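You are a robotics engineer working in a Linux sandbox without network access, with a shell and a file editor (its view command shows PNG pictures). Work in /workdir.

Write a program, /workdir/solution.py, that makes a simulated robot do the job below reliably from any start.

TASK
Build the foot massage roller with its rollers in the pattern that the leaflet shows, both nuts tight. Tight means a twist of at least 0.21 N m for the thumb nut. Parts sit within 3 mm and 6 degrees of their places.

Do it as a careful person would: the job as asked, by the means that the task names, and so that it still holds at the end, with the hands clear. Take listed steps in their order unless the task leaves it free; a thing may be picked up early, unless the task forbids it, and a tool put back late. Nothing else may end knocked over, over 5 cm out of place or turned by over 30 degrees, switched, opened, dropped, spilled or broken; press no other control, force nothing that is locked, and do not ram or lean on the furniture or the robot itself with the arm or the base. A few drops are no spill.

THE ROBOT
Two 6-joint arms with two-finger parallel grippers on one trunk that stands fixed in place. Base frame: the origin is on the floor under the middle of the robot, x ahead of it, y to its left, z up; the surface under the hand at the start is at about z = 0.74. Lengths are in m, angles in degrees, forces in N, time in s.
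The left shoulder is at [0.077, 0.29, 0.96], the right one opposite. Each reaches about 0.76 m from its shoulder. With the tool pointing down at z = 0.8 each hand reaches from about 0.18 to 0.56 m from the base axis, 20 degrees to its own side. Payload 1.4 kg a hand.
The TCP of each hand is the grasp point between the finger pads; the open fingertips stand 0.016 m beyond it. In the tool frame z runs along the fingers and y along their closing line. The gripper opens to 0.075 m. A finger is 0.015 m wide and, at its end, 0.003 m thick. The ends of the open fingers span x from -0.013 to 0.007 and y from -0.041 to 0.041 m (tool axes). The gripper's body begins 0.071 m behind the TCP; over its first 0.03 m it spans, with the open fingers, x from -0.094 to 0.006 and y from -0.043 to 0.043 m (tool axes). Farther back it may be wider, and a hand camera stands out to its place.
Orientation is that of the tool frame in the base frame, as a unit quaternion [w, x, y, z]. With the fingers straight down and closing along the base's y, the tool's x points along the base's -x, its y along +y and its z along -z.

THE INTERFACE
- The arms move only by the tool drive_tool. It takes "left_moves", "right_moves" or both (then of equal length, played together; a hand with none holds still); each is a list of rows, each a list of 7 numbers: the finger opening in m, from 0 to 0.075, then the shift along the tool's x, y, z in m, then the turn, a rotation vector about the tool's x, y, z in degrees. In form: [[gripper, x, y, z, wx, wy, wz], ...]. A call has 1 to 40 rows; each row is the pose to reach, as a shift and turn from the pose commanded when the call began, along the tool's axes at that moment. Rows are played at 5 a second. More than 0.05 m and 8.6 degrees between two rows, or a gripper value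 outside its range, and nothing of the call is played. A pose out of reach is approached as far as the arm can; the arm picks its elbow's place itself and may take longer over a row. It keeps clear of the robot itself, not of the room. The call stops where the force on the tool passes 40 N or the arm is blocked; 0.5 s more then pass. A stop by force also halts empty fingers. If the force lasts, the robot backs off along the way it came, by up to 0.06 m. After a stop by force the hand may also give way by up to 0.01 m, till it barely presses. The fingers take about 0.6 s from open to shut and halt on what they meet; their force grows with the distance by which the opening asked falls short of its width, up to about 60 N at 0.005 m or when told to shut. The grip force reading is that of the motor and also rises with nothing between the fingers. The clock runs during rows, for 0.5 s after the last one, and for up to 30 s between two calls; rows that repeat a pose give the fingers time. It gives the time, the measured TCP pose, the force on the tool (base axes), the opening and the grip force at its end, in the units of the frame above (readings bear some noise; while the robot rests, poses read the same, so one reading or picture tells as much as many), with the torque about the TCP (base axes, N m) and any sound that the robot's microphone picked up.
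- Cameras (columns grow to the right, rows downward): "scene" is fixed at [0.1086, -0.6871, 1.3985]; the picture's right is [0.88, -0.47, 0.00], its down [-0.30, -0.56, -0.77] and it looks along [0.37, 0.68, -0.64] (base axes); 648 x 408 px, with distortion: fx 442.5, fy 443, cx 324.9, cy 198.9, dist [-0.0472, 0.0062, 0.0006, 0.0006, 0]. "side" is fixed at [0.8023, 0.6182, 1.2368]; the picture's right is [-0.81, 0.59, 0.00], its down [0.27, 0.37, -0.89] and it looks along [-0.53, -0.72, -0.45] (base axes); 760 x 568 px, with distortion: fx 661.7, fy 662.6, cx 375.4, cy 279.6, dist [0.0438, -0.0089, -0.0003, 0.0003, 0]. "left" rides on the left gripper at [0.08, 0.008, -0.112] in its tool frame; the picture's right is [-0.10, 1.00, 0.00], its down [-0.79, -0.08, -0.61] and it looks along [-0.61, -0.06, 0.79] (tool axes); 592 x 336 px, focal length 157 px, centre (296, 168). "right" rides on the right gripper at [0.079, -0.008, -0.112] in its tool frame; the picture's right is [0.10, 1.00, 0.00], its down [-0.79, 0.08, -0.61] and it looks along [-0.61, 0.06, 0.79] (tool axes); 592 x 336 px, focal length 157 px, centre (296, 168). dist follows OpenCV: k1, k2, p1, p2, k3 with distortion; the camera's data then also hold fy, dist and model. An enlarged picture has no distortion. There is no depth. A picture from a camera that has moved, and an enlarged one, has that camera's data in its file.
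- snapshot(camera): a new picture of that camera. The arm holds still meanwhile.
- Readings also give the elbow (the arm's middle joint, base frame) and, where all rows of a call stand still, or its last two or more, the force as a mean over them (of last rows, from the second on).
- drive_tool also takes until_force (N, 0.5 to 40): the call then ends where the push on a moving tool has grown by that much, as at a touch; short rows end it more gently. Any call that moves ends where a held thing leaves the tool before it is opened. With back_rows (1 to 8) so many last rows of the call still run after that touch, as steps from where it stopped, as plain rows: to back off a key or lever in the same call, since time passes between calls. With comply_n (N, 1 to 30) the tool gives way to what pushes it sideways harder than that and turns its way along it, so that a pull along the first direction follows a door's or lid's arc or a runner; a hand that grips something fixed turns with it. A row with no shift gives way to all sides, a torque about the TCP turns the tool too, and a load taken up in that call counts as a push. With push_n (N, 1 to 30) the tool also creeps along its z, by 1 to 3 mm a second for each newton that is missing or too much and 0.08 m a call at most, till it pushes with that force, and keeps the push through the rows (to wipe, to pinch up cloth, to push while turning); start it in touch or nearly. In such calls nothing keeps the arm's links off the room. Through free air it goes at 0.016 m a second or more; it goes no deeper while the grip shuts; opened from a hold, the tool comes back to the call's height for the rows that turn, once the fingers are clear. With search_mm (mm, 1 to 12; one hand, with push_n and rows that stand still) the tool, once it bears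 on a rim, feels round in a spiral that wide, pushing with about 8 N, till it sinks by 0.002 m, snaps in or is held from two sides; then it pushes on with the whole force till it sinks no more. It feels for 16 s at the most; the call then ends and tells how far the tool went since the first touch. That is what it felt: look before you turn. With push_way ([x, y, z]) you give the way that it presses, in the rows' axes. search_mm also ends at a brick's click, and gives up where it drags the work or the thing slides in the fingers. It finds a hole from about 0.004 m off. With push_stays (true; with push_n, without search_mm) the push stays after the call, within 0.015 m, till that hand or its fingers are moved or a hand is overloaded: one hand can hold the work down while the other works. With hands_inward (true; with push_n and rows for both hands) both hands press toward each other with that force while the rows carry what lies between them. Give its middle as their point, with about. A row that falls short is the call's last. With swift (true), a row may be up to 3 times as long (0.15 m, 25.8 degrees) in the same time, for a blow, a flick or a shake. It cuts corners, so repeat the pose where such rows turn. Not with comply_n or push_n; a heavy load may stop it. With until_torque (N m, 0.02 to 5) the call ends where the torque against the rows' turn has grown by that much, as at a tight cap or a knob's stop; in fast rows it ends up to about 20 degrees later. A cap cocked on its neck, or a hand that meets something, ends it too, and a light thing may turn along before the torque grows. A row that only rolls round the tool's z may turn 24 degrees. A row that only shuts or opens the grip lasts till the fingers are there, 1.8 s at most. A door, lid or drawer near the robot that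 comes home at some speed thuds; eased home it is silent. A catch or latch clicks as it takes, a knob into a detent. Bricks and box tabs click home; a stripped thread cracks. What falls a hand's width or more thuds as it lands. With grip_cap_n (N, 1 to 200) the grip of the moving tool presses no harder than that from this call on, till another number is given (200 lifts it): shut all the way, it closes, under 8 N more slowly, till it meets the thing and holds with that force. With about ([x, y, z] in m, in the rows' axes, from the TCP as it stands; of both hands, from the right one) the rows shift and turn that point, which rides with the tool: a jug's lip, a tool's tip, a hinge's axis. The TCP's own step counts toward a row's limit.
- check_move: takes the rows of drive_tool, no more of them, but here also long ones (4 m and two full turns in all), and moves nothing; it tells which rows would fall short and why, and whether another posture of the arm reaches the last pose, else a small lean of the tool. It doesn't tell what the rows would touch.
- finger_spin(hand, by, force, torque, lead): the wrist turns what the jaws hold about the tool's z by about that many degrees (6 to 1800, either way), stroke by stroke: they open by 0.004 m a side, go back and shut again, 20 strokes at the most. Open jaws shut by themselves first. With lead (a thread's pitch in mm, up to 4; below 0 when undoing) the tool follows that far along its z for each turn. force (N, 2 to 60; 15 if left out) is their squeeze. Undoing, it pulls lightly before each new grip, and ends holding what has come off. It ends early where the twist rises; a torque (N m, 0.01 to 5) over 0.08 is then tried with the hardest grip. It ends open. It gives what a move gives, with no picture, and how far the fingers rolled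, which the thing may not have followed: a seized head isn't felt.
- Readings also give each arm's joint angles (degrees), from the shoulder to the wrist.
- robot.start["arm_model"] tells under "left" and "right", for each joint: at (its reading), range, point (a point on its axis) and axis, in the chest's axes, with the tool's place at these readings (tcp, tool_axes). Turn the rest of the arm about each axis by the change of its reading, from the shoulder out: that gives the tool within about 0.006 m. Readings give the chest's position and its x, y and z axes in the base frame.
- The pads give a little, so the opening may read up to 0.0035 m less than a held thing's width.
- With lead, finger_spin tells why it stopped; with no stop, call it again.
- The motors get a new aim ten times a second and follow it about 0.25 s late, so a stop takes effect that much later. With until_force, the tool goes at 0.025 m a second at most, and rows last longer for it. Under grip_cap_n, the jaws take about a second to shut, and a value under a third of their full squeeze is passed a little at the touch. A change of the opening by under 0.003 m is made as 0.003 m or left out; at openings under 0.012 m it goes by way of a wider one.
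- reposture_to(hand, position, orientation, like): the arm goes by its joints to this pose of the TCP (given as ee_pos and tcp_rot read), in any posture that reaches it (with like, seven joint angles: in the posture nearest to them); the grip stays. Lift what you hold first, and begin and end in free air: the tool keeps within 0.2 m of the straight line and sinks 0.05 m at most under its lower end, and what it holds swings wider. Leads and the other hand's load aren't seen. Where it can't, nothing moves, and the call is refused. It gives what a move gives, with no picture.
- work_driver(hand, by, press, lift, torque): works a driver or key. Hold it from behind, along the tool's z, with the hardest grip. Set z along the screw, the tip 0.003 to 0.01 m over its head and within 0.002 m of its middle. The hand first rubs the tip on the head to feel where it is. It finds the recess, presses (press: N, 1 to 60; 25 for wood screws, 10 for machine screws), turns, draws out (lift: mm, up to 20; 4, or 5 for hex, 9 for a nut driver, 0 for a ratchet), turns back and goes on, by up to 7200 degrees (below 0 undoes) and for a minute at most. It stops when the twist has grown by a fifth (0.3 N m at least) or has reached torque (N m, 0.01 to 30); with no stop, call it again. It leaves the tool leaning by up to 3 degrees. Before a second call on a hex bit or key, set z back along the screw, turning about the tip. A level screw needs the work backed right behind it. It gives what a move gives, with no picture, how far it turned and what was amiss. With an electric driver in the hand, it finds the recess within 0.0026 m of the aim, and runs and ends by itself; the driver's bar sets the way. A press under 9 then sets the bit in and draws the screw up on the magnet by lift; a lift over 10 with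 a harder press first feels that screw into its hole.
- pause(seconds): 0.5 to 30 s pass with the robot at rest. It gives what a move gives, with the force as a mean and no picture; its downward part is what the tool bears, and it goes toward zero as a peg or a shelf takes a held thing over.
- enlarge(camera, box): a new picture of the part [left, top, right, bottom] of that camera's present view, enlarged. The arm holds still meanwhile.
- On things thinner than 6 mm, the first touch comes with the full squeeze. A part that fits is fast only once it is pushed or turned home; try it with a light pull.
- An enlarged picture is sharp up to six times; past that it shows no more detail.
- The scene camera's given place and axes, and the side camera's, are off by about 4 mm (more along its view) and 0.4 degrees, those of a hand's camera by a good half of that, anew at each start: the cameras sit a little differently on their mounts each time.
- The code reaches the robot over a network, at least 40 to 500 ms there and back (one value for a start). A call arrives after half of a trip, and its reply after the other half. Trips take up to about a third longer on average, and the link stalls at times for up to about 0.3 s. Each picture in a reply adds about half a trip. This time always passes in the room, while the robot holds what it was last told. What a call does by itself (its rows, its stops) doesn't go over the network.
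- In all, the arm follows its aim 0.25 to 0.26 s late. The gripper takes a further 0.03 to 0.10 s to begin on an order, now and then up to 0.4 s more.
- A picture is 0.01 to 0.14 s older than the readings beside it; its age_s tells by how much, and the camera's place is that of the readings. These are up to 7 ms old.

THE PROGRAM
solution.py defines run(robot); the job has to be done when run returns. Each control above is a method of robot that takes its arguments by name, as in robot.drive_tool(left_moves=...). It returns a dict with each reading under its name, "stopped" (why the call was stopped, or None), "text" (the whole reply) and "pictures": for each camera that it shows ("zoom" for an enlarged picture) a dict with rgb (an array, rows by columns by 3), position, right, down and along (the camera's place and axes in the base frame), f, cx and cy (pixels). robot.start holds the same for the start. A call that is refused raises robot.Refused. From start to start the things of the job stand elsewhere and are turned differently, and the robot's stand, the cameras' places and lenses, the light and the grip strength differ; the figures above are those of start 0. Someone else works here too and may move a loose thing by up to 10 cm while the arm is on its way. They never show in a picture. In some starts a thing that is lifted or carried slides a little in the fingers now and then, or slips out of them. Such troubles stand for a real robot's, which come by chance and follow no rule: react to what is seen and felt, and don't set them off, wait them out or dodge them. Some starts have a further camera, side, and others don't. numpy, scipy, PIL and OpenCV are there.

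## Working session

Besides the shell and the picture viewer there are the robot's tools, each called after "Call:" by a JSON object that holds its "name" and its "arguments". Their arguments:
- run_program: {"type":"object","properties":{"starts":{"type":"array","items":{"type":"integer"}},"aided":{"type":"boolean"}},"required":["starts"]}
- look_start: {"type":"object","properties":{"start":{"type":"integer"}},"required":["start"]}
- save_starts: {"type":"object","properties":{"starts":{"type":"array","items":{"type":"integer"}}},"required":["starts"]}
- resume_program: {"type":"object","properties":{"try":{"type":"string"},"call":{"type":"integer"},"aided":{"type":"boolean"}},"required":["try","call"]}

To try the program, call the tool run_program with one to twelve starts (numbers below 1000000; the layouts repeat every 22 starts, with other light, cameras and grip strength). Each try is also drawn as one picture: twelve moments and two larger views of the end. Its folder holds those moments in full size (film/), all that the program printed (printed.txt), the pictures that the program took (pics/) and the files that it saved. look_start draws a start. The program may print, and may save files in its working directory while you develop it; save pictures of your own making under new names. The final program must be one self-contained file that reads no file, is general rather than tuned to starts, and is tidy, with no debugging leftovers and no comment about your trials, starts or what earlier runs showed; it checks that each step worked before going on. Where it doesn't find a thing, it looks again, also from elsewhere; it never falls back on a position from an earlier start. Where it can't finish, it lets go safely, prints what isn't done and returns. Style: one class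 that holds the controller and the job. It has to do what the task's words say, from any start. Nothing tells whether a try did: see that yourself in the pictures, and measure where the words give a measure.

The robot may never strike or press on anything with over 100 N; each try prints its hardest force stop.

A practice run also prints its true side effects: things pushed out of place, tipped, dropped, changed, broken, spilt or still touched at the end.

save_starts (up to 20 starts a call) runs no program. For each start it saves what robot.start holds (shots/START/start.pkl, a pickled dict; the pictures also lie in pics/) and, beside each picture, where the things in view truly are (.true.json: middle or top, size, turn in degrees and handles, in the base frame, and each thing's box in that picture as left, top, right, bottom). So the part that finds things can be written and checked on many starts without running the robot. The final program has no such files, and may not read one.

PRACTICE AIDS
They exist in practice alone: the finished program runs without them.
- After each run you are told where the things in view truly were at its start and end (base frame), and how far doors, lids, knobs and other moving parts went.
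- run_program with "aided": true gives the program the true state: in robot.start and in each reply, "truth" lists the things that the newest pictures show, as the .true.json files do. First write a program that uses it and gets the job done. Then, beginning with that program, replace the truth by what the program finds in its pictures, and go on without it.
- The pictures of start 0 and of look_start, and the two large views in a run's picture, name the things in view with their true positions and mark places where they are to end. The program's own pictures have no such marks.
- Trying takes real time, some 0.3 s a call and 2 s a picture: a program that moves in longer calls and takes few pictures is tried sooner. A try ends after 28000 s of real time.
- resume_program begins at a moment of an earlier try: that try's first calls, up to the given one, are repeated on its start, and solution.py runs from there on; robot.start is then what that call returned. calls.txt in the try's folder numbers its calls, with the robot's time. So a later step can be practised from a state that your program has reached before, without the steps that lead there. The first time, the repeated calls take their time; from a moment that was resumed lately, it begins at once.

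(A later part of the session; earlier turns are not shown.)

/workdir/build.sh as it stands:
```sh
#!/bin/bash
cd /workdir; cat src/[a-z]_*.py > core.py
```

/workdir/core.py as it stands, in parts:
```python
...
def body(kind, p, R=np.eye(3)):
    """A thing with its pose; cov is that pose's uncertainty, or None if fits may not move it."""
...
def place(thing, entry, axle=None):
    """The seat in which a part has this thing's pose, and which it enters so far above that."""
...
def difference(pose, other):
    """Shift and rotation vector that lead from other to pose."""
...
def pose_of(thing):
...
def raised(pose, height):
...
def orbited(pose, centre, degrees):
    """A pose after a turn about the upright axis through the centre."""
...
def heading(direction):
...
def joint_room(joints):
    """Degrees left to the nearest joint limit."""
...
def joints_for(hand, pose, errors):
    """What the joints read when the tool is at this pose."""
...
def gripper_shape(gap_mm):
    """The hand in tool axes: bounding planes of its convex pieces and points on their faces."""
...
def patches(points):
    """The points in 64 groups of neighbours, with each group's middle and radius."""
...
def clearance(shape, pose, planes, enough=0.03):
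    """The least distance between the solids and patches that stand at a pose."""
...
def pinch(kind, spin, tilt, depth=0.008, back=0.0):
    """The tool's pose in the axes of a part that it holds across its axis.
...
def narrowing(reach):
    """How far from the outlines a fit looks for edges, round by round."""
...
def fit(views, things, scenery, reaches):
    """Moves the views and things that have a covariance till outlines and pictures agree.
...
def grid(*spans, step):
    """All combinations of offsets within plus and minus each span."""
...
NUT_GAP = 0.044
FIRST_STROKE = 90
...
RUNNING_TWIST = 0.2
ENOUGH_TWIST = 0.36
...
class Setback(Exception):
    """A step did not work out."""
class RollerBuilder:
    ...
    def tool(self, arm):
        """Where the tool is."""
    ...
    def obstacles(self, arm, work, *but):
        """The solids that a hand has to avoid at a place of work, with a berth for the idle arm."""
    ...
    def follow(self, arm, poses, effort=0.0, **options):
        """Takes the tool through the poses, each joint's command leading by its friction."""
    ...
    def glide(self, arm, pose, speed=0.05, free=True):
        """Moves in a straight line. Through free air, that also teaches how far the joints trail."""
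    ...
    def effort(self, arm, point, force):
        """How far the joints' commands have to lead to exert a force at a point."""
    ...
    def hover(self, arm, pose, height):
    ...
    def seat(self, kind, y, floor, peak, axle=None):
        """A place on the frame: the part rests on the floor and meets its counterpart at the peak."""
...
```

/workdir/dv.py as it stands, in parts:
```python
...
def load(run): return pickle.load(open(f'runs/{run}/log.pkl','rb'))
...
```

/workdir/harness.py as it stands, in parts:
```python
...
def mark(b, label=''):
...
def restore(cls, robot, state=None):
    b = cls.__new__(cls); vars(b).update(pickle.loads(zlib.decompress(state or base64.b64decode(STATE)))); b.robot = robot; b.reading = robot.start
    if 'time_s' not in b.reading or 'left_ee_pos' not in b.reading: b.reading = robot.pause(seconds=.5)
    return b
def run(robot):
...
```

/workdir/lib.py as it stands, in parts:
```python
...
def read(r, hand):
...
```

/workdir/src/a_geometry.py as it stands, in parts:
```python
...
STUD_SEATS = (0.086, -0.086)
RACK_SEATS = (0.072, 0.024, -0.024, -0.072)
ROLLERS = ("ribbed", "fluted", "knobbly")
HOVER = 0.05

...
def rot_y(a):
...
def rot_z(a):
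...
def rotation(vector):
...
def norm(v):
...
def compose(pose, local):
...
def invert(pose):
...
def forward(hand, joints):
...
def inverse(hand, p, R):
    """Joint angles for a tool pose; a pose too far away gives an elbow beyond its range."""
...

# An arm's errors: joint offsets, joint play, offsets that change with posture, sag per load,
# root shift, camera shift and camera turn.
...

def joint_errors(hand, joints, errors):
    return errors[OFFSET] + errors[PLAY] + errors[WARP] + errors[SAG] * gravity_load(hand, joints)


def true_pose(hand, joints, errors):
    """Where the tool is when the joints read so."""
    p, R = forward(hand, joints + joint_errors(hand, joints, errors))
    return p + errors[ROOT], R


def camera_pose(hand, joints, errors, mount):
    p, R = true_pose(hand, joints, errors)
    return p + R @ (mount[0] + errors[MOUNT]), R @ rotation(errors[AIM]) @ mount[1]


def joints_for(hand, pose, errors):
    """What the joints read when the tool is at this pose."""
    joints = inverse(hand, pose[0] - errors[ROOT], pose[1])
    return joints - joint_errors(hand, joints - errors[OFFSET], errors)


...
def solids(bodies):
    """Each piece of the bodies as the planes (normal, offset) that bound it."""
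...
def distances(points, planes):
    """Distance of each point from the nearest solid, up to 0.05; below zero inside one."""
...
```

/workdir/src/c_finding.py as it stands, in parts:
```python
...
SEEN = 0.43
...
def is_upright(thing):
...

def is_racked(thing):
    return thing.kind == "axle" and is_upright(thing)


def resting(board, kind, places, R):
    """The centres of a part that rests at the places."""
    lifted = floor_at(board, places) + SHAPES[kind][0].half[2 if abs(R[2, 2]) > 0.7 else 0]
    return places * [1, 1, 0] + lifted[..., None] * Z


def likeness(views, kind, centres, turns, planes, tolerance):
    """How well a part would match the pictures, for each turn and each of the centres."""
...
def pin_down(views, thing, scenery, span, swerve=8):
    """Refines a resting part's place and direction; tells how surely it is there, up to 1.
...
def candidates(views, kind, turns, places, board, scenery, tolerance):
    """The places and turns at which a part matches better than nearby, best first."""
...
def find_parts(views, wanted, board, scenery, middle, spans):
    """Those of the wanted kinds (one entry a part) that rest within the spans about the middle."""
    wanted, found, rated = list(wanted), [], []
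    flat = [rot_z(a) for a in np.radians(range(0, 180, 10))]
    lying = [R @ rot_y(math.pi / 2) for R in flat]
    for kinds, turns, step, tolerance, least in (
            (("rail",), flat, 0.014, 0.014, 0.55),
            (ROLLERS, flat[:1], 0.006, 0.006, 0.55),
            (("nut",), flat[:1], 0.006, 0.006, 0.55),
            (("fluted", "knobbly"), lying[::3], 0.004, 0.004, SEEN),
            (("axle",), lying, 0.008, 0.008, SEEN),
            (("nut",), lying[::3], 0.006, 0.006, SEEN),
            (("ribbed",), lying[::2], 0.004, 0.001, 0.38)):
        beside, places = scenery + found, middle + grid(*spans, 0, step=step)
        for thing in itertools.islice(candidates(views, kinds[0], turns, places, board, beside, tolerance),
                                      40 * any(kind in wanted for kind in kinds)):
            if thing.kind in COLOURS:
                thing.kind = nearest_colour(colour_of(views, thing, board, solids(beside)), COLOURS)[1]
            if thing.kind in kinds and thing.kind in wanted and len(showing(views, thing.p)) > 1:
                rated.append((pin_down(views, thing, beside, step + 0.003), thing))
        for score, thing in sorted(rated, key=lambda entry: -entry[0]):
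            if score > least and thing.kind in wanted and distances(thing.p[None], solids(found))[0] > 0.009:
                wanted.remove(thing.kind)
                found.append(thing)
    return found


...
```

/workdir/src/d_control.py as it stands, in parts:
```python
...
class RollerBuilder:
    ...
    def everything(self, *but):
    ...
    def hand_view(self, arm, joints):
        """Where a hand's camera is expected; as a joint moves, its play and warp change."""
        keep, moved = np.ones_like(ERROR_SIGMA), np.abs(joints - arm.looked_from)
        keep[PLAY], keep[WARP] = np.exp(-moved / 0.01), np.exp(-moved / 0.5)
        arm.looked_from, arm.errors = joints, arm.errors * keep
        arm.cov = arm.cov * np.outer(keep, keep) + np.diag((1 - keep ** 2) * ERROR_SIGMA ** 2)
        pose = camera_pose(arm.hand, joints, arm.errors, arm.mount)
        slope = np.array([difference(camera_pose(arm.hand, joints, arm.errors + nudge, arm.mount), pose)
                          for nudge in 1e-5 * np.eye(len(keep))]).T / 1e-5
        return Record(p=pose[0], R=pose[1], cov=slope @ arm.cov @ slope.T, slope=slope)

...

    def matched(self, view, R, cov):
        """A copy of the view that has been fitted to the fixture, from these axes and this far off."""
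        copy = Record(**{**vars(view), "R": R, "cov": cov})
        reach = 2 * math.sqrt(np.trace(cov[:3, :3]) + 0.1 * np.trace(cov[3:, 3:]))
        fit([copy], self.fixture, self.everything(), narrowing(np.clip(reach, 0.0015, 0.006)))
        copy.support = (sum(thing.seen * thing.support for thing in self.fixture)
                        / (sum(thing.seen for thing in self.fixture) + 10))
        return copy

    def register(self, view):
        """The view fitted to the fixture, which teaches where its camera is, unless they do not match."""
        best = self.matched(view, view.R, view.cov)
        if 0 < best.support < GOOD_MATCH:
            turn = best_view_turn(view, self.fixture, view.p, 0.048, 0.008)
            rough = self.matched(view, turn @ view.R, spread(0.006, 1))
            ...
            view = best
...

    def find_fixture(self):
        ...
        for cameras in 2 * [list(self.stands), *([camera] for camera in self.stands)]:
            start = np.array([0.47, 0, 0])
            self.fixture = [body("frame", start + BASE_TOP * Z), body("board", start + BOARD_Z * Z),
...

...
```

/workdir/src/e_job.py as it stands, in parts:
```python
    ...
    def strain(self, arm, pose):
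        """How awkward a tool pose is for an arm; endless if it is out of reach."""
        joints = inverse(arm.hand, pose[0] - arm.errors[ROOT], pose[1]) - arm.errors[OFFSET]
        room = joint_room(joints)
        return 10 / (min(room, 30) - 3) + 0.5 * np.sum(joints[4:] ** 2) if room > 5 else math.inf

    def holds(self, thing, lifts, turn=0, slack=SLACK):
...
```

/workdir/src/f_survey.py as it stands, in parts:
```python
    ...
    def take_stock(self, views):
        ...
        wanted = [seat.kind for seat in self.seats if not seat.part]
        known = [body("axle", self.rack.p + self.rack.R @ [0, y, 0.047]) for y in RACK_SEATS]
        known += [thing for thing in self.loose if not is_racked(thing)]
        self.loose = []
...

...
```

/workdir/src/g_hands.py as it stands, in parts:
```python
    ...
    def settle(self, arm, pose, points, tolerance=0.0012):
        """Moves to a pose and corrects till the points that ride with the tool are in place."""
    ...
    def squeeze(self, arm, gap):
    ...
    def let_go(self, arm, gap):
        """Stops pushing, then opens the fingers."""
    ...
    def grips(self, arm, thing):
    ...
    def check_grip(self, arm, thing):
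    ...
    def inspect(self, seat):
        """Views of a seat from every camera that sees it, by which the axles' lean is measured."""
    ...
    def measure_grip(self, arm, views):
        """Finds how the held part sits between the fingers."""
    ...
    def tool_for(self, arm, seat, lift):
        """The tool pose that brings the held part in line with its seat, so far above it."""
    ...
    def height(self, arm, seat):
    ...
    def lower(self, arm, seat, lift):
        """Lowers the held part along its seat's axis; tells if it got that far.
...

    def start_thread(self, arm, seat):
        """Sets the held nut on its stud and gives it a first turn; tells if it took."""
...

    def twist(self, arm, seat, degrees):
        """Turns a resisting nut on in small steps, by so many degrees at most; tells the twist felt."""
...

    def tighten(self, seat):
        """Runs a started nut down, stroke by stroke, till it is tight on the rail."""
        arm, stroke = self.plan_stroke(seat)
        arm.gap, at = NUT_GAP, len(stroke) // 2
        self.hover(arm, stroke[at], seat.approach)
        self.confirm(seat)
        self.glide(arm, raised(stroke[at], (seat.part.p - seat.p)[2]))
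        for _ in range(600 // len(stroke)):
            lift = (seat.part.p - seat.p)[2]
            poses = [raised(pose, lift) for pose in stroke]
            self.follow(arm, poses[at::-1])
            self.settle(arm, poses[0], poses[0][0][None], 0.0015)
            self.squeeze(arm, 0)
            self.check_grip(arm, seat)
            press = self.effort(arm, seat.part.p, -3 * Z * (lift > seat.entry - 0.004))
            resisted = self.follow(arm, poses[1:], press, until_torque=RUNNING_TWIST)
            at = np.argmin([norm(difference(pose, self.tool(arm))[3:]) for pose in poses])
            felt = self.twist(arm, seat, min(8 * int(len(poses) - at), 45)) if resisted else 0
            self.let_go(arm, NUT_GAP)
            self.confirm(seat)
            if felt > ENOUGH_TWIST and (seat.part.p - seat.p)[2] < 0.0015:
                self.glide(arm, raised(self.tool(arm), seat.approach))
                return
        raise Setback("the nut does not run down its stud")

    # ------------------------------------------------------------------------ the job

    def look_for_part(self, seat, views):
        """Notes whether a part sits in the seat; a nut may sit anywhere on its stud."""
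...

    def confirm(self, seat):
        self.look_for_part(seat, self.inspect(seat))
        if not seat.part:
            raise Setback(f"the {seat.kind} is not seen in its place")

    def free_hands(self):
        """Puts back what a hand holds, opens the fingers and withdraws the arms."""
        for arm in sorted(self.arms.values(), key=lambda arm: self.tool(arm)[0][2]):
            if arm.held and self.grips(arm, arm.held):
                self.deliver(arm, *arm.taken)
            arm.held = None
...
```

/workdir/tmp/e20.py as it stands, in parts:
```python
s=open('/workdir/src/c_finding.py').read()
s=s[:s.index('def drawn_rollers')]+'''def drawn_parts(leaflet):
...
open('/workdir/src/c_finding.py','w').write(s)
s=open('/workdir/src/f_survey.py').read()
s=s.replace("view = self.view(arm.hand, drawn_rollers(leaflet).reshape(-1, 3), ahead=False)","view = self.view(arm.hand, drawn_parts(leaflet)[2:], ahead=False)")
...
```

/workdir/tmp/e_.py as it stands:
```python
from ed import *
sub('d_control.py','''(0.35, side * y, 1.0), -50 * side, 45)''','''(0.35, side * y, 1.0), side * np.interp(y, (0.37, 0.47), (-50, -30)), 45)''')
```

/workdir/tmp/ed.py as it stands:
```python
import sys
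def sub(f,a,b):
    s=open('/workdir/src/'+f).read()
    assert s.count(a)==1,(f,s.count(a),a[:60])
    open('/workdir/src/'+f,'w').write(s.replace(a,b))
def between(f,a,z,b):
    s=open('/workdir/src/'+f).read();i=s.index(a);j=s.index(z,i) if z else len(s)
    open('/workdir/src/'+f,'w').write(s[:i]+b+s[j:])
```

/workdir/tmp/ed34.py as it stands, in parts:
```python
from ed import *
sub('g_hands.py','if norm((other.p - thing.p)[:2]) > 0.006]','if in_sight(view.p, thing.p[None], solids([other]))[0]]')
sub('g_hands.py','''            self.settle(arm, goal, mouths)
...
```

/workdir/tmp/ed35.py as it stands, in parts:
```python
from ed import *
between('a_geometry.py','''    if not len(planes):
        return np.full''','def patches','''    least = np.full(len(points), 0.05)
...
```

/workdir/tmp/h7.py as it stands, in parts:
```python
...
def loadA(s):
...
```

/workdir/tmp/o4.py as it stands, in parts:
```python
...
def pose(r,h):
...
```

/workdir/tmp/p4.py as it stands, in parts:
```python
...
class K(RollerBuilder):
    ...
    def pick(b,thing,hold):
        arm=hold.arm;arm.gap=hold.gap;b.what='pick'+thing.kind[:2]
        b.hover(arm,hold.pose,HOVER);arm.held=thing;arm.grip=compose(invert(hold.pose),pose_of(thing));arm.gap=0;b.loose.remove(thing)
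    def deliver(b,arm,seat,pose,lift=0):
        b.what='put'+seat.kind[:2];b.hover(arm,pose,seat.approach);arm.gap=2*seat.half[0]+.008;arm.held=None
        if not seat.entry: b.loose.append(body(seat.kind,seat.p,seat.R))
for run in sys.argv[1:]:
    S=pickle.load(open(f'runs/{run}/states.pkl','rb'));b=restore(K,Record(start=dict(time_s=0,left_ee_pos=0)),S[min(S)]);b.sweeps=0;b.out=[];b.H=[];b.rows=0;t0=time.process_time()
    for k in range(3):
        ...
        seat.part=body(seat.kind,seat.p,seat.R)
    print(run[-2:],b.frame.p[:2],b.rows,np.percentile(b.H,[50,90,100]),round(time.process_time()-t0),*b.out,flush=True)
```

```bash
cd /workdir/tmp && cat > e40.py <<'EOF'
from ed import *
# error model
between('a_geometry.py', "# An arm's errors: joint offsets", "def joint_errors", '''# An arm's errors. Of its joints: offsets, play, offsets that change with posture, sag per load.
# Of the whole arm: shift, turn about the work place, shift that changes with posture.
# Of its camera: shift and turn.
OFFSET, PLAY, WARP, SAG = (slice(k, k + 6) for k in range(0, 24, 6))
ROOT, LEAN, DRIFT, MOUNT, AIM = (slice(k, k + 3) for k in range(24, 39, 3))
ERROR_SIGMA = np.r_[np.radians([0.8, 0.8, 0.8, 2.5, 2.5, 3.0]),
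                    np.radians([0.12, 0.05, 0.06, 0.08, 0.10, 0.08]),
                    np.radians([0.13] * 6),
                    np.radians([0.001, 0.06, 0.06, 0.5, 0.4, 0.3]),
                    [0.01] * 3, np.radians([0.6] * 3), [0.001] * 3,
                    [0.003] * 3, np.radians([0.25] * 3)]
WORK_PLACE = np.array([0.47, 0, 0.8])


''')
between('a_geometry.py', "def true_pose", "def camera_pose", '''def displacement(errors):
    """How an arm stands in the room as a whole."""
    lean = rotation(errors[LEAN])
    return WORK_PLACE - lean @ WORK_PLACE + errors[ROOT] + errors[DRIFT], lean


def true_pose(hand, joints, errors):
    """Where the tool is when the joints read so."""
    return compose(displacement(errors), forward(hand, joints + joint_errors(hand, joints, errors)))


''')
sub('a_geometry.py', "    joints = inverse(hand, pose[0] - errors[ROOT], pose[1])\n    return joints - joint", "    joints = inverse(hand, *compose(invert(displacement(errors)), pose))\n    return joints - joint")
sub('d_control.py', '''as a joint moves, its play and warp change."""''', '''as the joints move, play, warp and drift change."""''')
sub('d_control.py', "        keep[PLAY], keep[WARP] = np.exp(-moved / 0.01), np.exp(-moved / 0.5)\n", "        keep[PLAY], keep[WARP], keep[DRIFT] = np.exp(-moved / 0.01), np.exp(-moved / 0.5), np.exp(-norm(moved))\n")
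sub('d_control.py', "start = np.array([0.47, 0, 0])", "start = WORK_PLACE * [1, 1, 0]")
between('d_control.py', "    def matched", "    def register", '''    def matched(self, view, R, cov):
        """A copy of the view that has been fitted to what stands fast, from these axes and this far off."""
        copy = Record(**{**vars(view), "R": R, "cov": cov})
        reach = 2 * math.sqrt(np.trace(cov[:3, :3]) + 0.1 * np.trace(cov[3:, 3:]))
        marks = self.fixture + [seat.part for seat in self.seats if seat.part and seat.kind == "rail"]
        fit([copy], marks, self.everything(), narrowing(np.clip(reach, 0.0015, 0.006)))
        copy.support = sum(mark.seen * mark.support for mark in marks) / (sum(mark.seen for mark in marks) + 10)
        return copy

''')
EOF
python3 e40.py; cd ..; ./build.sh; cat tmp/h7.py; cat tmp/r2.py; cat dv.py; cat tmp/q1.py
```

```text
from dv import *
TR={66:([0.476,-0.252,0.756],-37,90),67:([0.366,-0.249,0.756],-59,90),69:([0.46,-0.221,0.814],0,0),70:([0.411,-0.168,0.814],0,0),71:([0.433,-0.324,0.756],30,90),74:([0.562,-0.17,0.814],0,0),80:([0.373,-0.329,0.756],-33,90)}
def loadA(s):
    b,V=pickle.load(open(f'tmp/A{s}.pkl','rb'))
    for v in V:
        for p in v.pictures: p.rgb=cv2.imdecode(p.rgb,1)
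    c,y,t=TR[s];F=b.frame
    return b,V,body('axle',F.R@(c-origin(s))+F.p*[1,1,0],F.R@rot_z(math.radians(y+90))@rot_y(math.pi/2) if t else np.eye(3))
if __name__=='__main__':
  ims=[]
  for s in TR:
    b,V,t=loadA(s);sc=[x for x in b.everything() if x.kind!='axle' or is_upright(x)];pl=solids(sc)
    r=pin_down(V,t,sc,.004,2)
    print(s,round(r,2),round(t.support,2),[round(likeness(V,'axle',t.p[None],[t.R],pl,tol).item(),2) for tol in (.001,.002,.004,.008)])
    C=[c for v in showing(V,t.p) for c in [crop(v,0,[t],t.p,.075,220,sc)] if c is not None and in_sight(v.p,t.p[None],v.blockers)[0]]
    ims+=[C[int(k)] for k in np.linspace(0,len(C)-1,6)]
  sheet(ims,220,6)
from dv import *
exec(open('harness.py').read())
ts=None
def loadV(run):
    s,rd,views=pickle.load(open(f'tmp/V{run}.pkl','rb'));import __main__;__main__.ts=None;b=restore(RollerBuilder,Record(start=rd),s);vars(b).pop("take_stock",0);return b,views
if __name__=='__main__':
  for run in sys.argv[1:]:
    b,views=loadV(run);out=[]
    for t in b.loose:
        p=t.p.copy();s=pin_down(views,t,b.everything(t),.001);out.append(f'{s:.2f} {t.support:.2f} {(t.p-p)[:2]*1e3}')
    print(run,*out,sep=' | ')
  ims=[crop(v,k,[t],t.p,.075,170,b.everything(t)) for v in views for k in range(len(v.pictures))]
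  sheet([i for i in ims if i is not None],170,6)
from core import *
import pickle,json,time,sys
from mont import mont
np.set_printoptions(precision=2,suppress=True,linewidth=200)
def load(run): return pickle.load(open(f'runs/{run}/log.pkl','rb'))
def data(p):
    p=dict(p);p['rgb']=cv2.imdecode(p['png'],1)[...,::-1];return p
def mkview(d,cov=None):
    p,R=stated_pose(d);return Record(p=p,R=R,cov=cov,pictures=[picture(d)],blockers=np.zeros((0,18,4)))
def draw(view,things,scenery=(),k=0,s=1):
    pic=view.pictures[k];im=cv2.resize(pic.rgb[...,::-1],None,fx=s,fy=s,interpolation=cv2.INTER_CUBIC)
    if not things: return im
    P,T=visible_outline(view,things,scenery);l=(P-view.p)@view.R;u=project(pic,l);t=image_direction(l,T@view.R)
    for a,b,ok in zip((u+.5)*s-.5,t,within(pic,u)):
        if ok: cv2.line(im,tuple(((a-b*1.5)*16).astype(int)),tuple(((a+b*1.5)*16).astype(int)),(255,0,255),1,cv2.LINE_AA,4)
    return im
def truth(s):
    return json.load(open(f'shots/{s%22}/pics/000_scene.true.json'))['things']
def truth(s):
    import glob
    T={}
    for f in sorted(glob.glob(f'shots/{s%22}/pics/*.true.json')):
        for t in json.load(open(f))['things']: T[(t['name'],tuple(t['centre']))]=t
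    return list(T.values())
def origin(s):
    ax=[t['centre'] for t in truth(s) if 'axle' in t['name']]
    return np.array([ax[0][0]-.08,max(a[1] for a in ax)+.15,0])
def fixture(o):
    return [body('frame',o+BASE_TOP*Z),body('board',o+BOARD_Z*Z),body('rack',o+[.08,-.222,BOARD_Z+.015])]
import glob
class End(BaseException): pass
class Replay:
    class Refused(Exception): pass
    def __init__(s,run,stop=None):
        s.files=sorted(glob.glob(f'runs/{run}/log0*.pkl')+glob.glob(f'runs/{run}/log[1-9]*.pkl'));s.i=0;s.ch=None;s.stop=stop;s.start=s.unpack(s.get(0)[2])
    def get(s,i):
        if i//40>=len(s.files): raise End()
        if s.ch!=i//40: s.ch=i//40;s.buf=pickle.load(open(s.files[s.ch],'rb'))
        if i%40>=len(s.buf): raise End()
        return s.buf[i%40]
    def all(s):
        for i in range(10**6):
            try: yield (i,*s.get(i))
            except End: return
    def unpack(s,r):
        if 'refused' in r: raise s.Refused(r['refused'])
        return {**r,'pictures':{c:{**p,'rgb':cv2.imdecode(p['rgb'],1)} for c,p in r['pictures'].items()}}
    def __getattr__(s,name):
        def f(**k):
            s.i+=1
            if s.stop and s.i>=s.stop: raise End()
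            n,kk,r=s.get(s.i)
            if n!=name or kk.get('camera')!=k.get('camera'): print('DIVERGED',s.i,n,name);raise End()
            return s.unpack(r)
        return f
def crop(v,k,things,centre,r=.028,size=200,scenery=()):
    pic=v.pictures[k];l=(centre-v.p)@v.R;u=project(pic,l)
    if not within(pic,u,5): return None
    s=size/2/(r*pic.f/l[2]);M=np.array([[s,0,size/2-s*u[0]],[0,s,size/2-s*u[1]]])
    im=cv2.warpAffine(pic.rgb[...,::-1],M,(size,size),flags=cv2.INTER_CUBIC)
    if things:
        P,T=visible_outline(v,things,scenery)
        for a in project(pic,(P-v.p)@v.R)*s+M[:,2]:
            if abs(a).max()<1e4: cv2.circle(im,tuple((a*16).astype(int)),16,(255,0,255),-1,cv2.LINE_AA,4)
    return im
def true_things(s,F):
    out=[]
    for t in truth(s):
        if 'roller' in t['name']:
            R=F[0].R@rot_z(math.radians(t['yaw']+90))@rot_y(math.pi/2) if t['tilt'] else np.eye(3)
            out.append(body('axle' if 'axle' in t['name'] else t['name'].split()[0],F[0].R@(t['centre']-origin(s))+F[0].p*[1,1,0],R))
    return out
def plot(series,w=420,h=200,ylim=None,xlim=None,label=''):
    im=np.full((h,w,3),255,np.uint8);S=[np.array(s,float) if np.ndim(s)==2 else np.c_[np.arange(len(s)),s] for s in series];A=np.concatenate(S)
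    lo=np.nanmin(A,0);hi=np.nanmax(A,0)
    if ylim: lo[1],hi[1]=ylim
    if xlim: lo[0],hi[0]=xlim
    f=lambda P:np.c_[(P[:,0]-lo[0])/(hi[0]-lo[0]+1e-9)*(w-10)+5,h-5-(P[:,1]-lo[1])/(hi[1]-lo[1]+1e-9)*(h-10)].astype(np.int32)
    cv2.polylines(im,[f(np.array([[lo[0],0],[hi[0],0]]))],0,(200,200,200))
    for s,c in zip(S,itertools.cycle([(200,0,0),(0,0,220),(0,150,0),(0,0,0),(200,0,200),(0,150,200)])): cv2.polylines(im,[f(s)],0,c,1,cv2.LINE_AA)
    cv2.putText(im,f'{label} y {lo[1]:.2f}..{hi[1]:.2f} x {lo[0]:.1f}..{hi[0]:.1f}',(4,12),0,.4,(0,0,0));cv2.rectangle(im,(0,0),(w-1,h-1),(0,0,0));return im
def jlog(run,h):
    R=Replay(run)
    def rp(r):
        w,*xyz=r[h+'_tcp_rot'];return np.array(r[h+'_ee_pos']),Rotation.from_quat([*xyz,w]).as_matrix()
    cmd=rp(R.start);O=[]
    for i,n,k,r in R.all():
        if n=='drive_tool' and h+'_moves' in k:
            m=k[h+'_moves'][-1];cmd=compose(cmd,(np.array(m[1:4]),rotation(np.radians(m[4:]))))
            O.append((i,np.degrees(inverse(h,*cmd)),np.degrees(inverse(h,*rp(r))),r[h+'_joint angles']))
    return [np.array(c) for c in zip(*O)]
def play(run,x,g):
    for f in ('harness.py','spy.py',x): exec(open(f).read(),g)
    R=Replay(run);R.truth=[];type(R).n=property(lambda s:s.i)
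    st=[l for l in open(f'runs/{run}/solution.py') if l.startswith("STATE = b")]
    if st: exec(st[0],g)
    try: g['main'](R)
    except (End,Setback) as e: print('end',e)
def sheet(ims,h=336,cols=2): mont([cv2.resize(i,(i.shape[1]*h//i.shape[0],h),interpolation=cv2.INTER_AREA) for i in ims],'tmp/m0.png',cols)
from dv import *
import core,zlib
exec(open('harness.py').read())
def at(run,call):
    R=Replay(run);S=pickle.load(open(f'runs/{run}/states.pkl','rb'))
    j=call
    while 'left_ee_pos' not in R.get(j)[2]: j-=1
    R.start=R.unpack(R.get(j)[2]);R.i=call
    return restore(RollerBuilder,R,S[call])
if __name__=='__main__':
  import re
  out=[]
  for f in sorted(glob.glob('runs/02[0-4]*/notes.txt')):
    run=f.split('/')[1]
    for l in open(f):
      m=re.match(r'(\d+) t\d+ choose (\d+) (\w+) LYING \[(.*?)\] (\w+)',l)
      if not m: continue
      call=int(m[1]);S=pickle.load(open(f'runs/{run}/states.pkl','rb'));k=max(c for c in S if c<=call)
      b=at(run,k);R=b.robot;p=np.array(m[4].split(),float)+b.frame.p
      t=min(b.loose,key=lambda t:norm(t.p-p))
      if k!=call: continue
      while R.get(R.i+1)[0]=='drive_tool': b.reading=R.drive_tool()
      v=b.register(b.view(m[5],around(t,.02)))
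      out.append((run,call,v,t,b.everything(t)));print(run,call,t.kind,v.trusted)
  pickle.dump(out,open('tmp/lying.pkl','wb'))
```

```bash
cd /workdir/tmp && cat > e41.py <<'EOF'
from ed import *
between('g_hands.py', "    def start_thread", "    def twist", '''    def progress(self, arm, stroke):
        """The number of the pose that the tool has got to."""
        return int(np.argmin([norm(difference(pose, self.tool(arm))[3:]) for pose in stroke]))

    def on_thread(self, thing):
        return any(seat.kind == thing.kind == "nut" and norm((thing.p - seat.p)[:2]) < 0.0025
                   and (thing.p - seat.p)[2] < seat.entry - 0.001 for seat in self.seats)

    def start_thread(self, arm, seat):
        """Sets the held nut on its stud and gives it a first turn; unless it took, that is undone."""
        self.lower(arm, seat, seat.entry - 0.008)
        start = self.tool_for(arm, seat, self.height(arm, seat))
        stroke = [orbited(start, seat.p, -degrees) for degrees in range(0, FIRST_STROKE, 6)]
        self.follow(arm, stroke[1:], self.effort(arm, arm.held.p, -3 * Z), until_torque=RUNNING_TWIST)
        self.measure_grip(arm, self.inspect(seat))
        if self.on_thread(arm.held):
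            return True
        self.follow(arm, stroke[self.progress(arm, stroke)::-1])
        return False

    def plan_stroke(self, seat):
        """The hand that turns the nut with the most ease, and its poses for one stroke, clockwise."""
        shape, options = patches(gripper_shape(round(NUT_GAP * 1000))[1]), []
        for arm, tilt in itertools.product(self.arms.values(), (20, 30, 40)):
            planes = self.obstacles(arm, seat.p, seat.part)
            poses = [compose(raised(pose_of(seat), 0.001), pinch("nut", yaw, tilt)) for yaw in range(160, -161, -8)]
            strains = [max(self.strain(arm, raised(pose, lift)) for lift in (0, seat.approach))
                       if clearance(shape, pose, planes) > 0.003 else math.inf for pose in poses]
            for length, first in itertools.product(range(7, 23), range(len(poses))):
                stroke = slice(first, first + length)
                options.append((max(strains[stroke]) + 80 / len(poses[stroke]), arm, poses[stroke]))
        cost, arm, stroke = min(options, key=lambda option: option[0])
        if cost == math.inf:
            raise Setback("there is no room to turn the nut")
        return arm, stroke

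''')
between('g_hands.py', "    def tighten", "    # ------------------------------------------------------------------------ the job", '''    def tighten(self, seat):
        """Runs a started nut down, stroke by stroke, till it is tight on the rail."""
        arm, stroke = self.plan_stroke(seat)
        arm.gap = NUT_GAP
        self.hover(arm, stroke[-1], seat.approach)
        lift = self.confirm(seat)
        self.glide(arm, raised(stroke[-1], lift))
        for _ in range(600 // len(stroke)):
            self.follow(arm, [raised(pose, lift) for pose in stroke[self.progress(arm, stroke)::-1]])
            lift = self.confirm(seat)
            poses = [raised(pose, lift) for pose in stroke]
            self.settle(arm, poses[0], poses[0][0][None], 0.0015)
            self.squeeze(arm, 0)
            self.check_grip(arm, seat)
            press = self.effort(arm, seat.part.p, -3 * Z * (lift > seat.entry - 0.004))
            resisted = self.follow(arm, poses[1:], press, until_torque=RUNNING_TWIST)
            felt = self.twist(arm, seat, min(8 * (len(poses) - self.progress(arm, poses)), 45)) if resisted else 0
            self.let_go(arm, NUT_GAP)
            if felt > ENOUGH_TWIST and self.confirm(seat) < 0.0015:
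                self.glide(arm, raised(self.tool(arm), seat.approach))
                return
        raise Setback("the nut does not run down its stud")

''')
sub('g_hands.py', '''    def confirm(self, seat):
        self.look_for_part(seat, self.inspect(seat))
        if not seat.part:
            raise Setback(f"the {seat.kind} is not seen in its place")
''', '''    def confirm(self, seat):
        """Makes sure that a part is in its seat; tells how far it stands above its final place."""
        self.look_for_part(seat, self.inspect(seat))
        if not seat.part:
            raise Setback(f"the {seat.kind} is not seen in its place")
        return (seat.part.p - seat.p)[2]
''')
sub('g_hands.py', "            if arm.held and self.grips(arm, arm.held):\n", "            if arm.held and self.grips(arm, arm.held) and not self.on_thread(arm.held):\n")
sub('e_job.py', '''        joints = inverse(arm.hand, pose[0] - arm.errors[ROOT], pose[1]) - arm.errors[OFFSET]
        room = joint_room(joints)
        return 10 / (min(room, 30) - 3) + 0.5 * np.sum(joints[4:] ** 2) if room > 5 else math.inf
''', '''        joints = inverse(arm.hand, pose[0] - arm.errors[ROOT], pose[1]) - arm.errors[OFFSET]
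        room, stretch = joint_room(joints), max(-32 - math.degrees(joints[2]), 0) / 10
        return 10 / (min(room, 30) - 3) + 0.5 * np.sum(joints[4:] ** 2) + stretch ** 2 if room > 5 else math.inf
''')
EOF
python3 e41.py; cd ..; ./build.sh
cat > tmp/up.py <<'EOF'
def upgrade(b):
    b.table = b.furniture[0]
    for a in b.arms.values():
        for n, m, keep in ((27, 33, np.r_[0:12, 18:33]), (33, 39, np.r_[0:27, 33:39])):
            if len(a.errors) == n:
                e = np.zeros(m); c = np.diag(ERROR_SIGMA[:m] ** 2 * .1); e[keep] = a.errors; c[np.ix_(keep, keep)] = a.cov; a.errors, a.cov = e, c
    return b
EOF
cat tmp/up.py >> harness.py
python3 - <<'EOF'
s=open('/workdir/harness.py').read()
s=s.replace("b.reading = robot.pause(seconds=.5)\n    return b","b.reading = robot.pause(seconds=.5)\n    return upgrade(b)")
open('/workdir/harness.py','w').write(s)
EOF
cat > tmp/p9.py <<'EOF'
from tmp.r2 import *
for run in sorted(glob.glob('runs/029*')+glob.glob('runs/032*')):
    S=pickle.load(open(f'{run}/states.pkl','rb'))
    if not S: continue
    class K(RollerBuilder):
        def joints(b,h): return b.arms[h].command
        def opening(b,arm): return arm.gap
    b=restore(K,Record(start=dict(time_s=0,left_ee_pos=0)),S[min(S)])
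    for s in b.seats: s.part=body(s.kind,s.p,s.R)
    b.loose=[];o=[]
    for s in b.seats[-2:]:
        arm,st=b.plan_stroke(s);J=np.degrees([joints_for(arm.hand,p,arm.errors) for p in st])
        o.append(f"{arm.hand[0]} n{len(st)} tilt{math.degrees(math.acos(-st[0][1][2,2])):.0f} yaw{heading(st[0][1][:,1])-90:.0f} elbow{J[:,2].min():.0f} room{min(joint_room(np.radians(j)) for j in J):.0f}")
    print(run[-2:],b.frame.p[:2],*o,sep=' | ')
EOF
./py tmp/p9.py
```

```text
23 | [ 0.4  -0.02] | l n21 tilt20 yaw48 elbow-10 room21 | r n22 tilt20 yaw-248 elbow-3 room24
26 | [0.4  0.03] | l n22 tilt20 yaw56 elbow0 room26 | r n19 tilt20 yaw-256 elbow-12 room22
28 | [0.5  0.09] | l n20 tilt20 yaw56 elbow-21 room23 | l n16 tilt40 yaw24 elbow-31 room35
30 | [0.54 0.03] | l n14 tilt40 yaw32 elbow-28 room35 | r n13 tilt40 yaw72 elbow-31 room35
32 | [0.45 0.08] | l n21 tilt20 yaw64 elbow-10 room21 | r n18 tilt40 yaw-256 elbow-23 room28
33 | [ 0.5  -0.02] | l n18 tilt40 yaw39 elbow-29 room26 | r n17 tilt40 yaw87 elbow-19 room31
37 | [ 0.39 -0.12] | l n18 tilt30 yaw24 elbow-23 room27 | r n21 tilt20 yaw-264 elbow8 room26Traceback (most recent call last):
  File "/workdir/tmp/p9.py", line 3, in <module>
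    S=pickle.load(open(f'{run}/states.pkl','rb'))
                  ~~~~^^^^^^^^^^^^^^^^^^^^^^^^^^
FileNotFoundError: [Errno 2] No such file or directory: 'runs/029_start38/states.pkl'
```

```bash
cd /workdir && sed -i 's/itertools.product(range(7, 23), range(len(poses)))/itertools.product(range(7, 23), range(len(poses) - 6))/' src/g_hands.py && ./build.sh && sed -i "s/^for run in sorted.*/import os\nfor run in [r for r in sorted(glob.glob('runs\/029_start4*')+glob.glob('runs\/032*')+glob.glob('runs\/033*')) if os.path.exists(r+'\/states.pkl')]:/" tmp/p9.py && ./py tmp/p9.py
```

```text
40 | [0.55 0.02] | l n16 tilt40 yaw40 elbow-31 room31 | r n14 tilt40 yaw80 elbow-30 room36
41 | [0.45 0.04] | l n20 tilt20 yaw48 elbow-14 room23 | r n17 tilt30 yaw-264 elbow-18 room27
46 | [0.45 0.07] | l n21 tilt20 yaw63 elbow-9 room22 | r n18 tilt40 yaw-257 elbow-23 room28
50 | [0.5  0.08] | l n19 tilt20 yaw56 elbow-20 room25 | l n14 tilt40 yaw16 elbow-23 room43
53 | [ 0.51 -0.08] | l n15 tilt40 yaw24 elbow-28 room35 | r n17 tilt30 yaw80 elbow-20 room26
54 | [0.45 0.08] | l n21 tilt20 yaw64 elbow-10 room21 | r n18 tilt40 yaw-256 elbow-24 room28
56 | [ 0.5  -0.11] | r n15 tilt40 yaw88 elbow-24 room36 | r n18 tilt30 yaw80 elbow-14 room27
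57 | [ 0.44 -0.02] | l n19 tilt30 yaw41 elbow-17 room25 | r n18 tilt30 yaw-263 elbow-16 room22
59 | [ 0.4  -0.11] | l n18 tilt30 yaw24 elbow-23 room27 | r n21 tilt20 yaw-264 elbow8 room26
60 | [0.51 0.02] | l n18 tilt30 yaw48 elbow-24 room25 | r n16 tilt40 yaw88 elbow-22 room34
61 | [ 0.4  -0.12] | r n21 tilt20 yaw-239 elbow-13 room23 | r n21 tilt20 yaw-263 elbow12 room31
63 | [0.45 0.02] | l n20 tilt20 yaw48 elbow-14 room24 | r n17 tilt40 yaw-264 elbow-12 room32
64 | [ 0.45 -0.12] | r n18 tilt30 yaw-256 elbow-21 room26 | r n22 tilt20 yaw-264 elbow-5 room24
65 | [ 0.39 -0.02] | l n22 tilt20 yaw49 elbow-8 room24 | r n21 tilt20 yaw-247 elbow0 room27
46 | [0.45 0.07] | l n21 tilt20 yaw63 elbow-9 room23 | r n18 tilt40 yaw-257 elbow-23 room28
50 | [0.5  0.08] | l n19 tilt20 yaw56 elbow-20 room25 | l n14 tilt40 yaw16 elbow-23 room43
59 | [ 0.4  -0.11] | l n18 tilt30 yaw24 elbow-23 room27 | r n21 tilt20 yaw-264 elbow7 room26
66 | [ 0.45 -0.07] | r n17 tilt40 yaw-256 elbow-24 room33 | r n22 tilt20 yaw-256 elbow-9 room23
67 | [ 0.4  -0.02] | l n21 tilt20 yaw48 elbow-10 room22 | r n22 tilt20 yaw-248 elbow-2 room24
69 | [ 0.44 -0.08] | r n17 tilt40 yaw-256 elbow-22 room33 | r n22 tilt20 yaw-256 elbow-8 room24
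70 | [0.39 0.03] | l n22 tilt20 yaw56 elbow1 room26 | r n19 tilt20 yaw-256 elbow-12 room21
71 | [ 0.39 -0.12] | r n21 tilt20 yaw-241 elbow-13 room24 | r n21 tilt20 yaw-264 elbow13 room32
73 | [ 0.38 -0.12] | r n19 tilt20 yaw-248 elbow-14 room23 | r n21 tilt20 yaw-264 elbow10 room28
74 | [0.55 0.03] | l n14 tilt40 yaw32 elbow-28 room35 | r n13 tilt40 yaw72 elbow-31 room35
77 | [ 0.5  -0.02] | l n18 tilt40 yaw40 elbow-28 room27 | r n17 tilt40 yaw88 elbow-19 room31
80 | [ 0.4  -0.12] | r n19 tilt20 yaw-247 elbow-13 room25 | r n21 tilt20 yaw-263 elbow11 room29
```

```bash
cd /workdir && sed -i "s/        arm=hold.arm;arm.gap=hold.gap;b.what='pick'+thing.kind\[:2\]/&;b.E.append(math.degrees(joints_for(arm.hand,hold.pose,arm.errors)[2]))/; s/        b.what='put'+seat.kind\[:2\];/&b.F.append(math.degrees(joints_for(arm.hand,pose,arm.errors)[2]));/; s/b.sweeps=0;/&b.E=[];b.F=[];/; s/\*b.out,flush/np.sort(b.E)[:3].round(),np.sort(b.F)[:3].round(),*b.out,flush/" tmp/p4.py && (./py tmp/p4.py 029_start28 029_start30 029_start40 029_start23 032_start46 032_start50 > tmp/o1.txt 2>&1 & ./py tmp/p4.py 032_start53 032_start56 032_start60 032_start59 033_start74 033_start77 > tmp/o2.txt 2>&1; wait; cat tmp/o1.txt tmp/o2.txt)
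```

```text
28 [0.5  0.09] 633 [1.   1.02 1.07] 18 [-33. -17. -11.] [-23. -21. -19.] nochoice nochoice
30 [0.54 0.03] 646 [1.   1.04 1.12] 15 [-22. -20. -16.] [-35. -26. -25.] putaxr:24/34
40 [0.55 0.02] 691 [1.   1.01 1.07] 16 [-32. -18. -13.] [-34. -31. -24.]
23 [ 0.4  -0.02] 651 [0.98 1.02 1.04] 24 [-21.  -2.  16.] [-21. -18. -18.]
46 [0.45 0.07] 773 [1.   1.01 1.08] 20 [-37. -21. -14.] [-27. -26. -20.] pickril:25/35
50 [0.5  0.08] 598 [1.   1.02 1.07] 17 [-26. -16. -11.] [-23. -21. -19.] nochoice nochoice
53 [ 0.51 -0.08] 684 [0.98 1.02 1.1 ] 18 [-26. -23. -20.] [-29. -25. -22.]
56 [ 0.5  -0.11] 645 [0.97 1.01 1.12] 19 [-31. -30. -26.] [-30. -22. -13.] nochoice
60 [0.51 0.02] 660 [0.99 1.01 1.08] 19 [-30. -29. -22.] [-30. -28. -23.]
59 [ 0.4  -0.11] 594 [0.98 1.01 1.06] 21 [ 5.  9. 16.] [-30. -22. -22.] nochoice
74 [0.55 0.03] 647 [1.   1.04 1.12] 15 [-22. -19. -16.] [-35. -26. -25.] putaxr:24/34
77 [ 0.5  -0.02] 650 [0.98 1.02 1.1 ] 17 [-18. -14. -12.] [-26. -26. -22.]
```

```bash
cd /workdir/tmp && cat > e42.py <<'EOF'
from ed import *
between('c_finding.py', "def is_racked", "def resting", '''def stands_in(rack, thing):
    return distances(thing.p[None] - RACK_LIFT * Z, solids([rack]))[0] < 0


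''')
sub('a_geometry.py', "RACK_SEATS = (0.072, 0.024, -0.024, -0.072)\n", "RACK_SEATS = (0.072, 0.024, -0.024, -0.072)\nRACK_LIFT = 0.047\n")
sub('f_survey.py', "[0, y, 0.047]", "[0, y, RACK_LIFT]")
sub('f_survey.py', "not is_racked(thing)", "not stands_in(self.rack, thing)")
sub('g_hands.py', "is_racked(thing)", "stands_in(self.rack, thing)")
sub('c_finding.py', '''            (("axle",), lying, 0.008, 0.008, SEEN),
''', '''            (("axle",), flat[:1], 0.005, 0.005, 0.55),
            (("axle",), lying, 0.008, 0.008, SEEN),
''')
EOF
python3 e42.py; cd ..; ./build.sh; cat > tmp/h8.py <<'EOF'
from tmp.h7 import *
flat = [rot_z(a) for a in np.radians(range(0, 180, 10))]
lying = [R @ rot_y(math.pi / 2) for R in flat]
for s in map(int,sys.argv[1:]):
    b,V,t=loadA(s);sc=[x for x in b.everything() if x.kind!='axle' or is_upright(x)];pl=solids(sc)
    pin_down(V,t,sc,.004,2)
    places=b.board.p+grid(.26,.48,0,step=.008);t0=time.process_time()
    if is_upright(t):
        print(s,'up',[(round(pin_down(V,c,sc,.008),2),round(norm(c.p-t.p)*1e3)) for c in itertools.islice(candidates(V,'axle',flat[:1],b.board.p+grid(.26,.48,0,step=.005),b.board,sc,.005),5)],time.process_time()-t0);continue
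    places = places[distances(resting(b.board, "ribbed", places, np.eye(3)), pl) > 0.008]
    places = resting(b.board, 'axle', places, lying[0])
    S=likeness(V,'axle',places,lying,pl,.008)
    print(time.process_time()-t0)
    tree=cKDTree(places)
    C=np.array([np.maximum(*[S[k][tree.query(places+sg*.062*R[:,2])[1]] for sg in(-1,1)]) for k,R in enumerate(lying)])
    pickle.dump((places,S),open(f'tmp/AS{s}.pkl','wb'))
    for name,Q in(('raw',S),('cont',S-.7*C)):
        best=Q.max(0);o=[]
        for i in range(40):
            k=best.argmax();c=body('axle',places[k],lying[Q[:,k].argmax()]);v=best[k];best[norm(places-places[k])<.02]=0
            d=c.p-t.p
            if abs(d@t.R[:,2])<.06 and norm(np.cross(d,t.R[:,2]))<.008: o.append((i,round(v,2),round(d@t.R[:,2]*1e3)))
        print(s,name,o,round(Q.max(),2),round(v,2))
EOF
(./py tmp/h8.py 66 67 69 70 > tmp/o1.txt 2>&1 & ./py tmp/h8.py 71 80 74 > tmp/o2.txt 2>&1; wait; cat tmp/o1.txt tmp/o2.txt | sed 's/np.float64//g')
```

```text
9.439891057
66 raw [] 0.59 0.5
66 cont [] 0.41 0.26
6.990872847999999
67 raw [] 0.6 0.47
67 cont [(36, (0.26), 3)] 0.47 0.26
69 up [((0.3), 372), ((0.25), 364), ((0.32), 339), ((0.3), 491), ((0.73), 0)] 1.5115091289999967
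70 up [((0.76), 0), ((0.29), 637), ((0.3), 645), ((0.31), 325), ((0.49), 662)] 1.902873630000002
8.598619557
71 raw [] 0.6 0.48
71 cont [(10, (0.31), -47)] 0.43 0.26
6.635020917999999
80 raw [] 0.61 0.49
80 cont [(10, (0.31), 1)] 0.5 0.27
74 up [((0.7), 0), ((0.17), 226), ((0.22), 147), ((0.23), 267), ((0.23), 323)] 1.8048663699999992
```

```bash
cd /workdir && ./py tmp/h7.py
```

```text
66 0.5 0.6 [0.39, 0.41, 0.41, 0.28]
67 0.49 0.55 [0.43, 0.44, 0.43, 0.33]
69 0.73 0.87 [0.58, 0.57, 0.54, 0.39]
70 0.76 0.9 [0.62, 0.61, 0.6, 0.48]
71 0.52 0.61 [0.42, 0.42, 0.44, 0.35]
74 0.69 0.8 [0.59, 0.6, 0.56, 0.43]
80 0.51 0.54 [0.48, 0.48, 0.56, 0.46]
```

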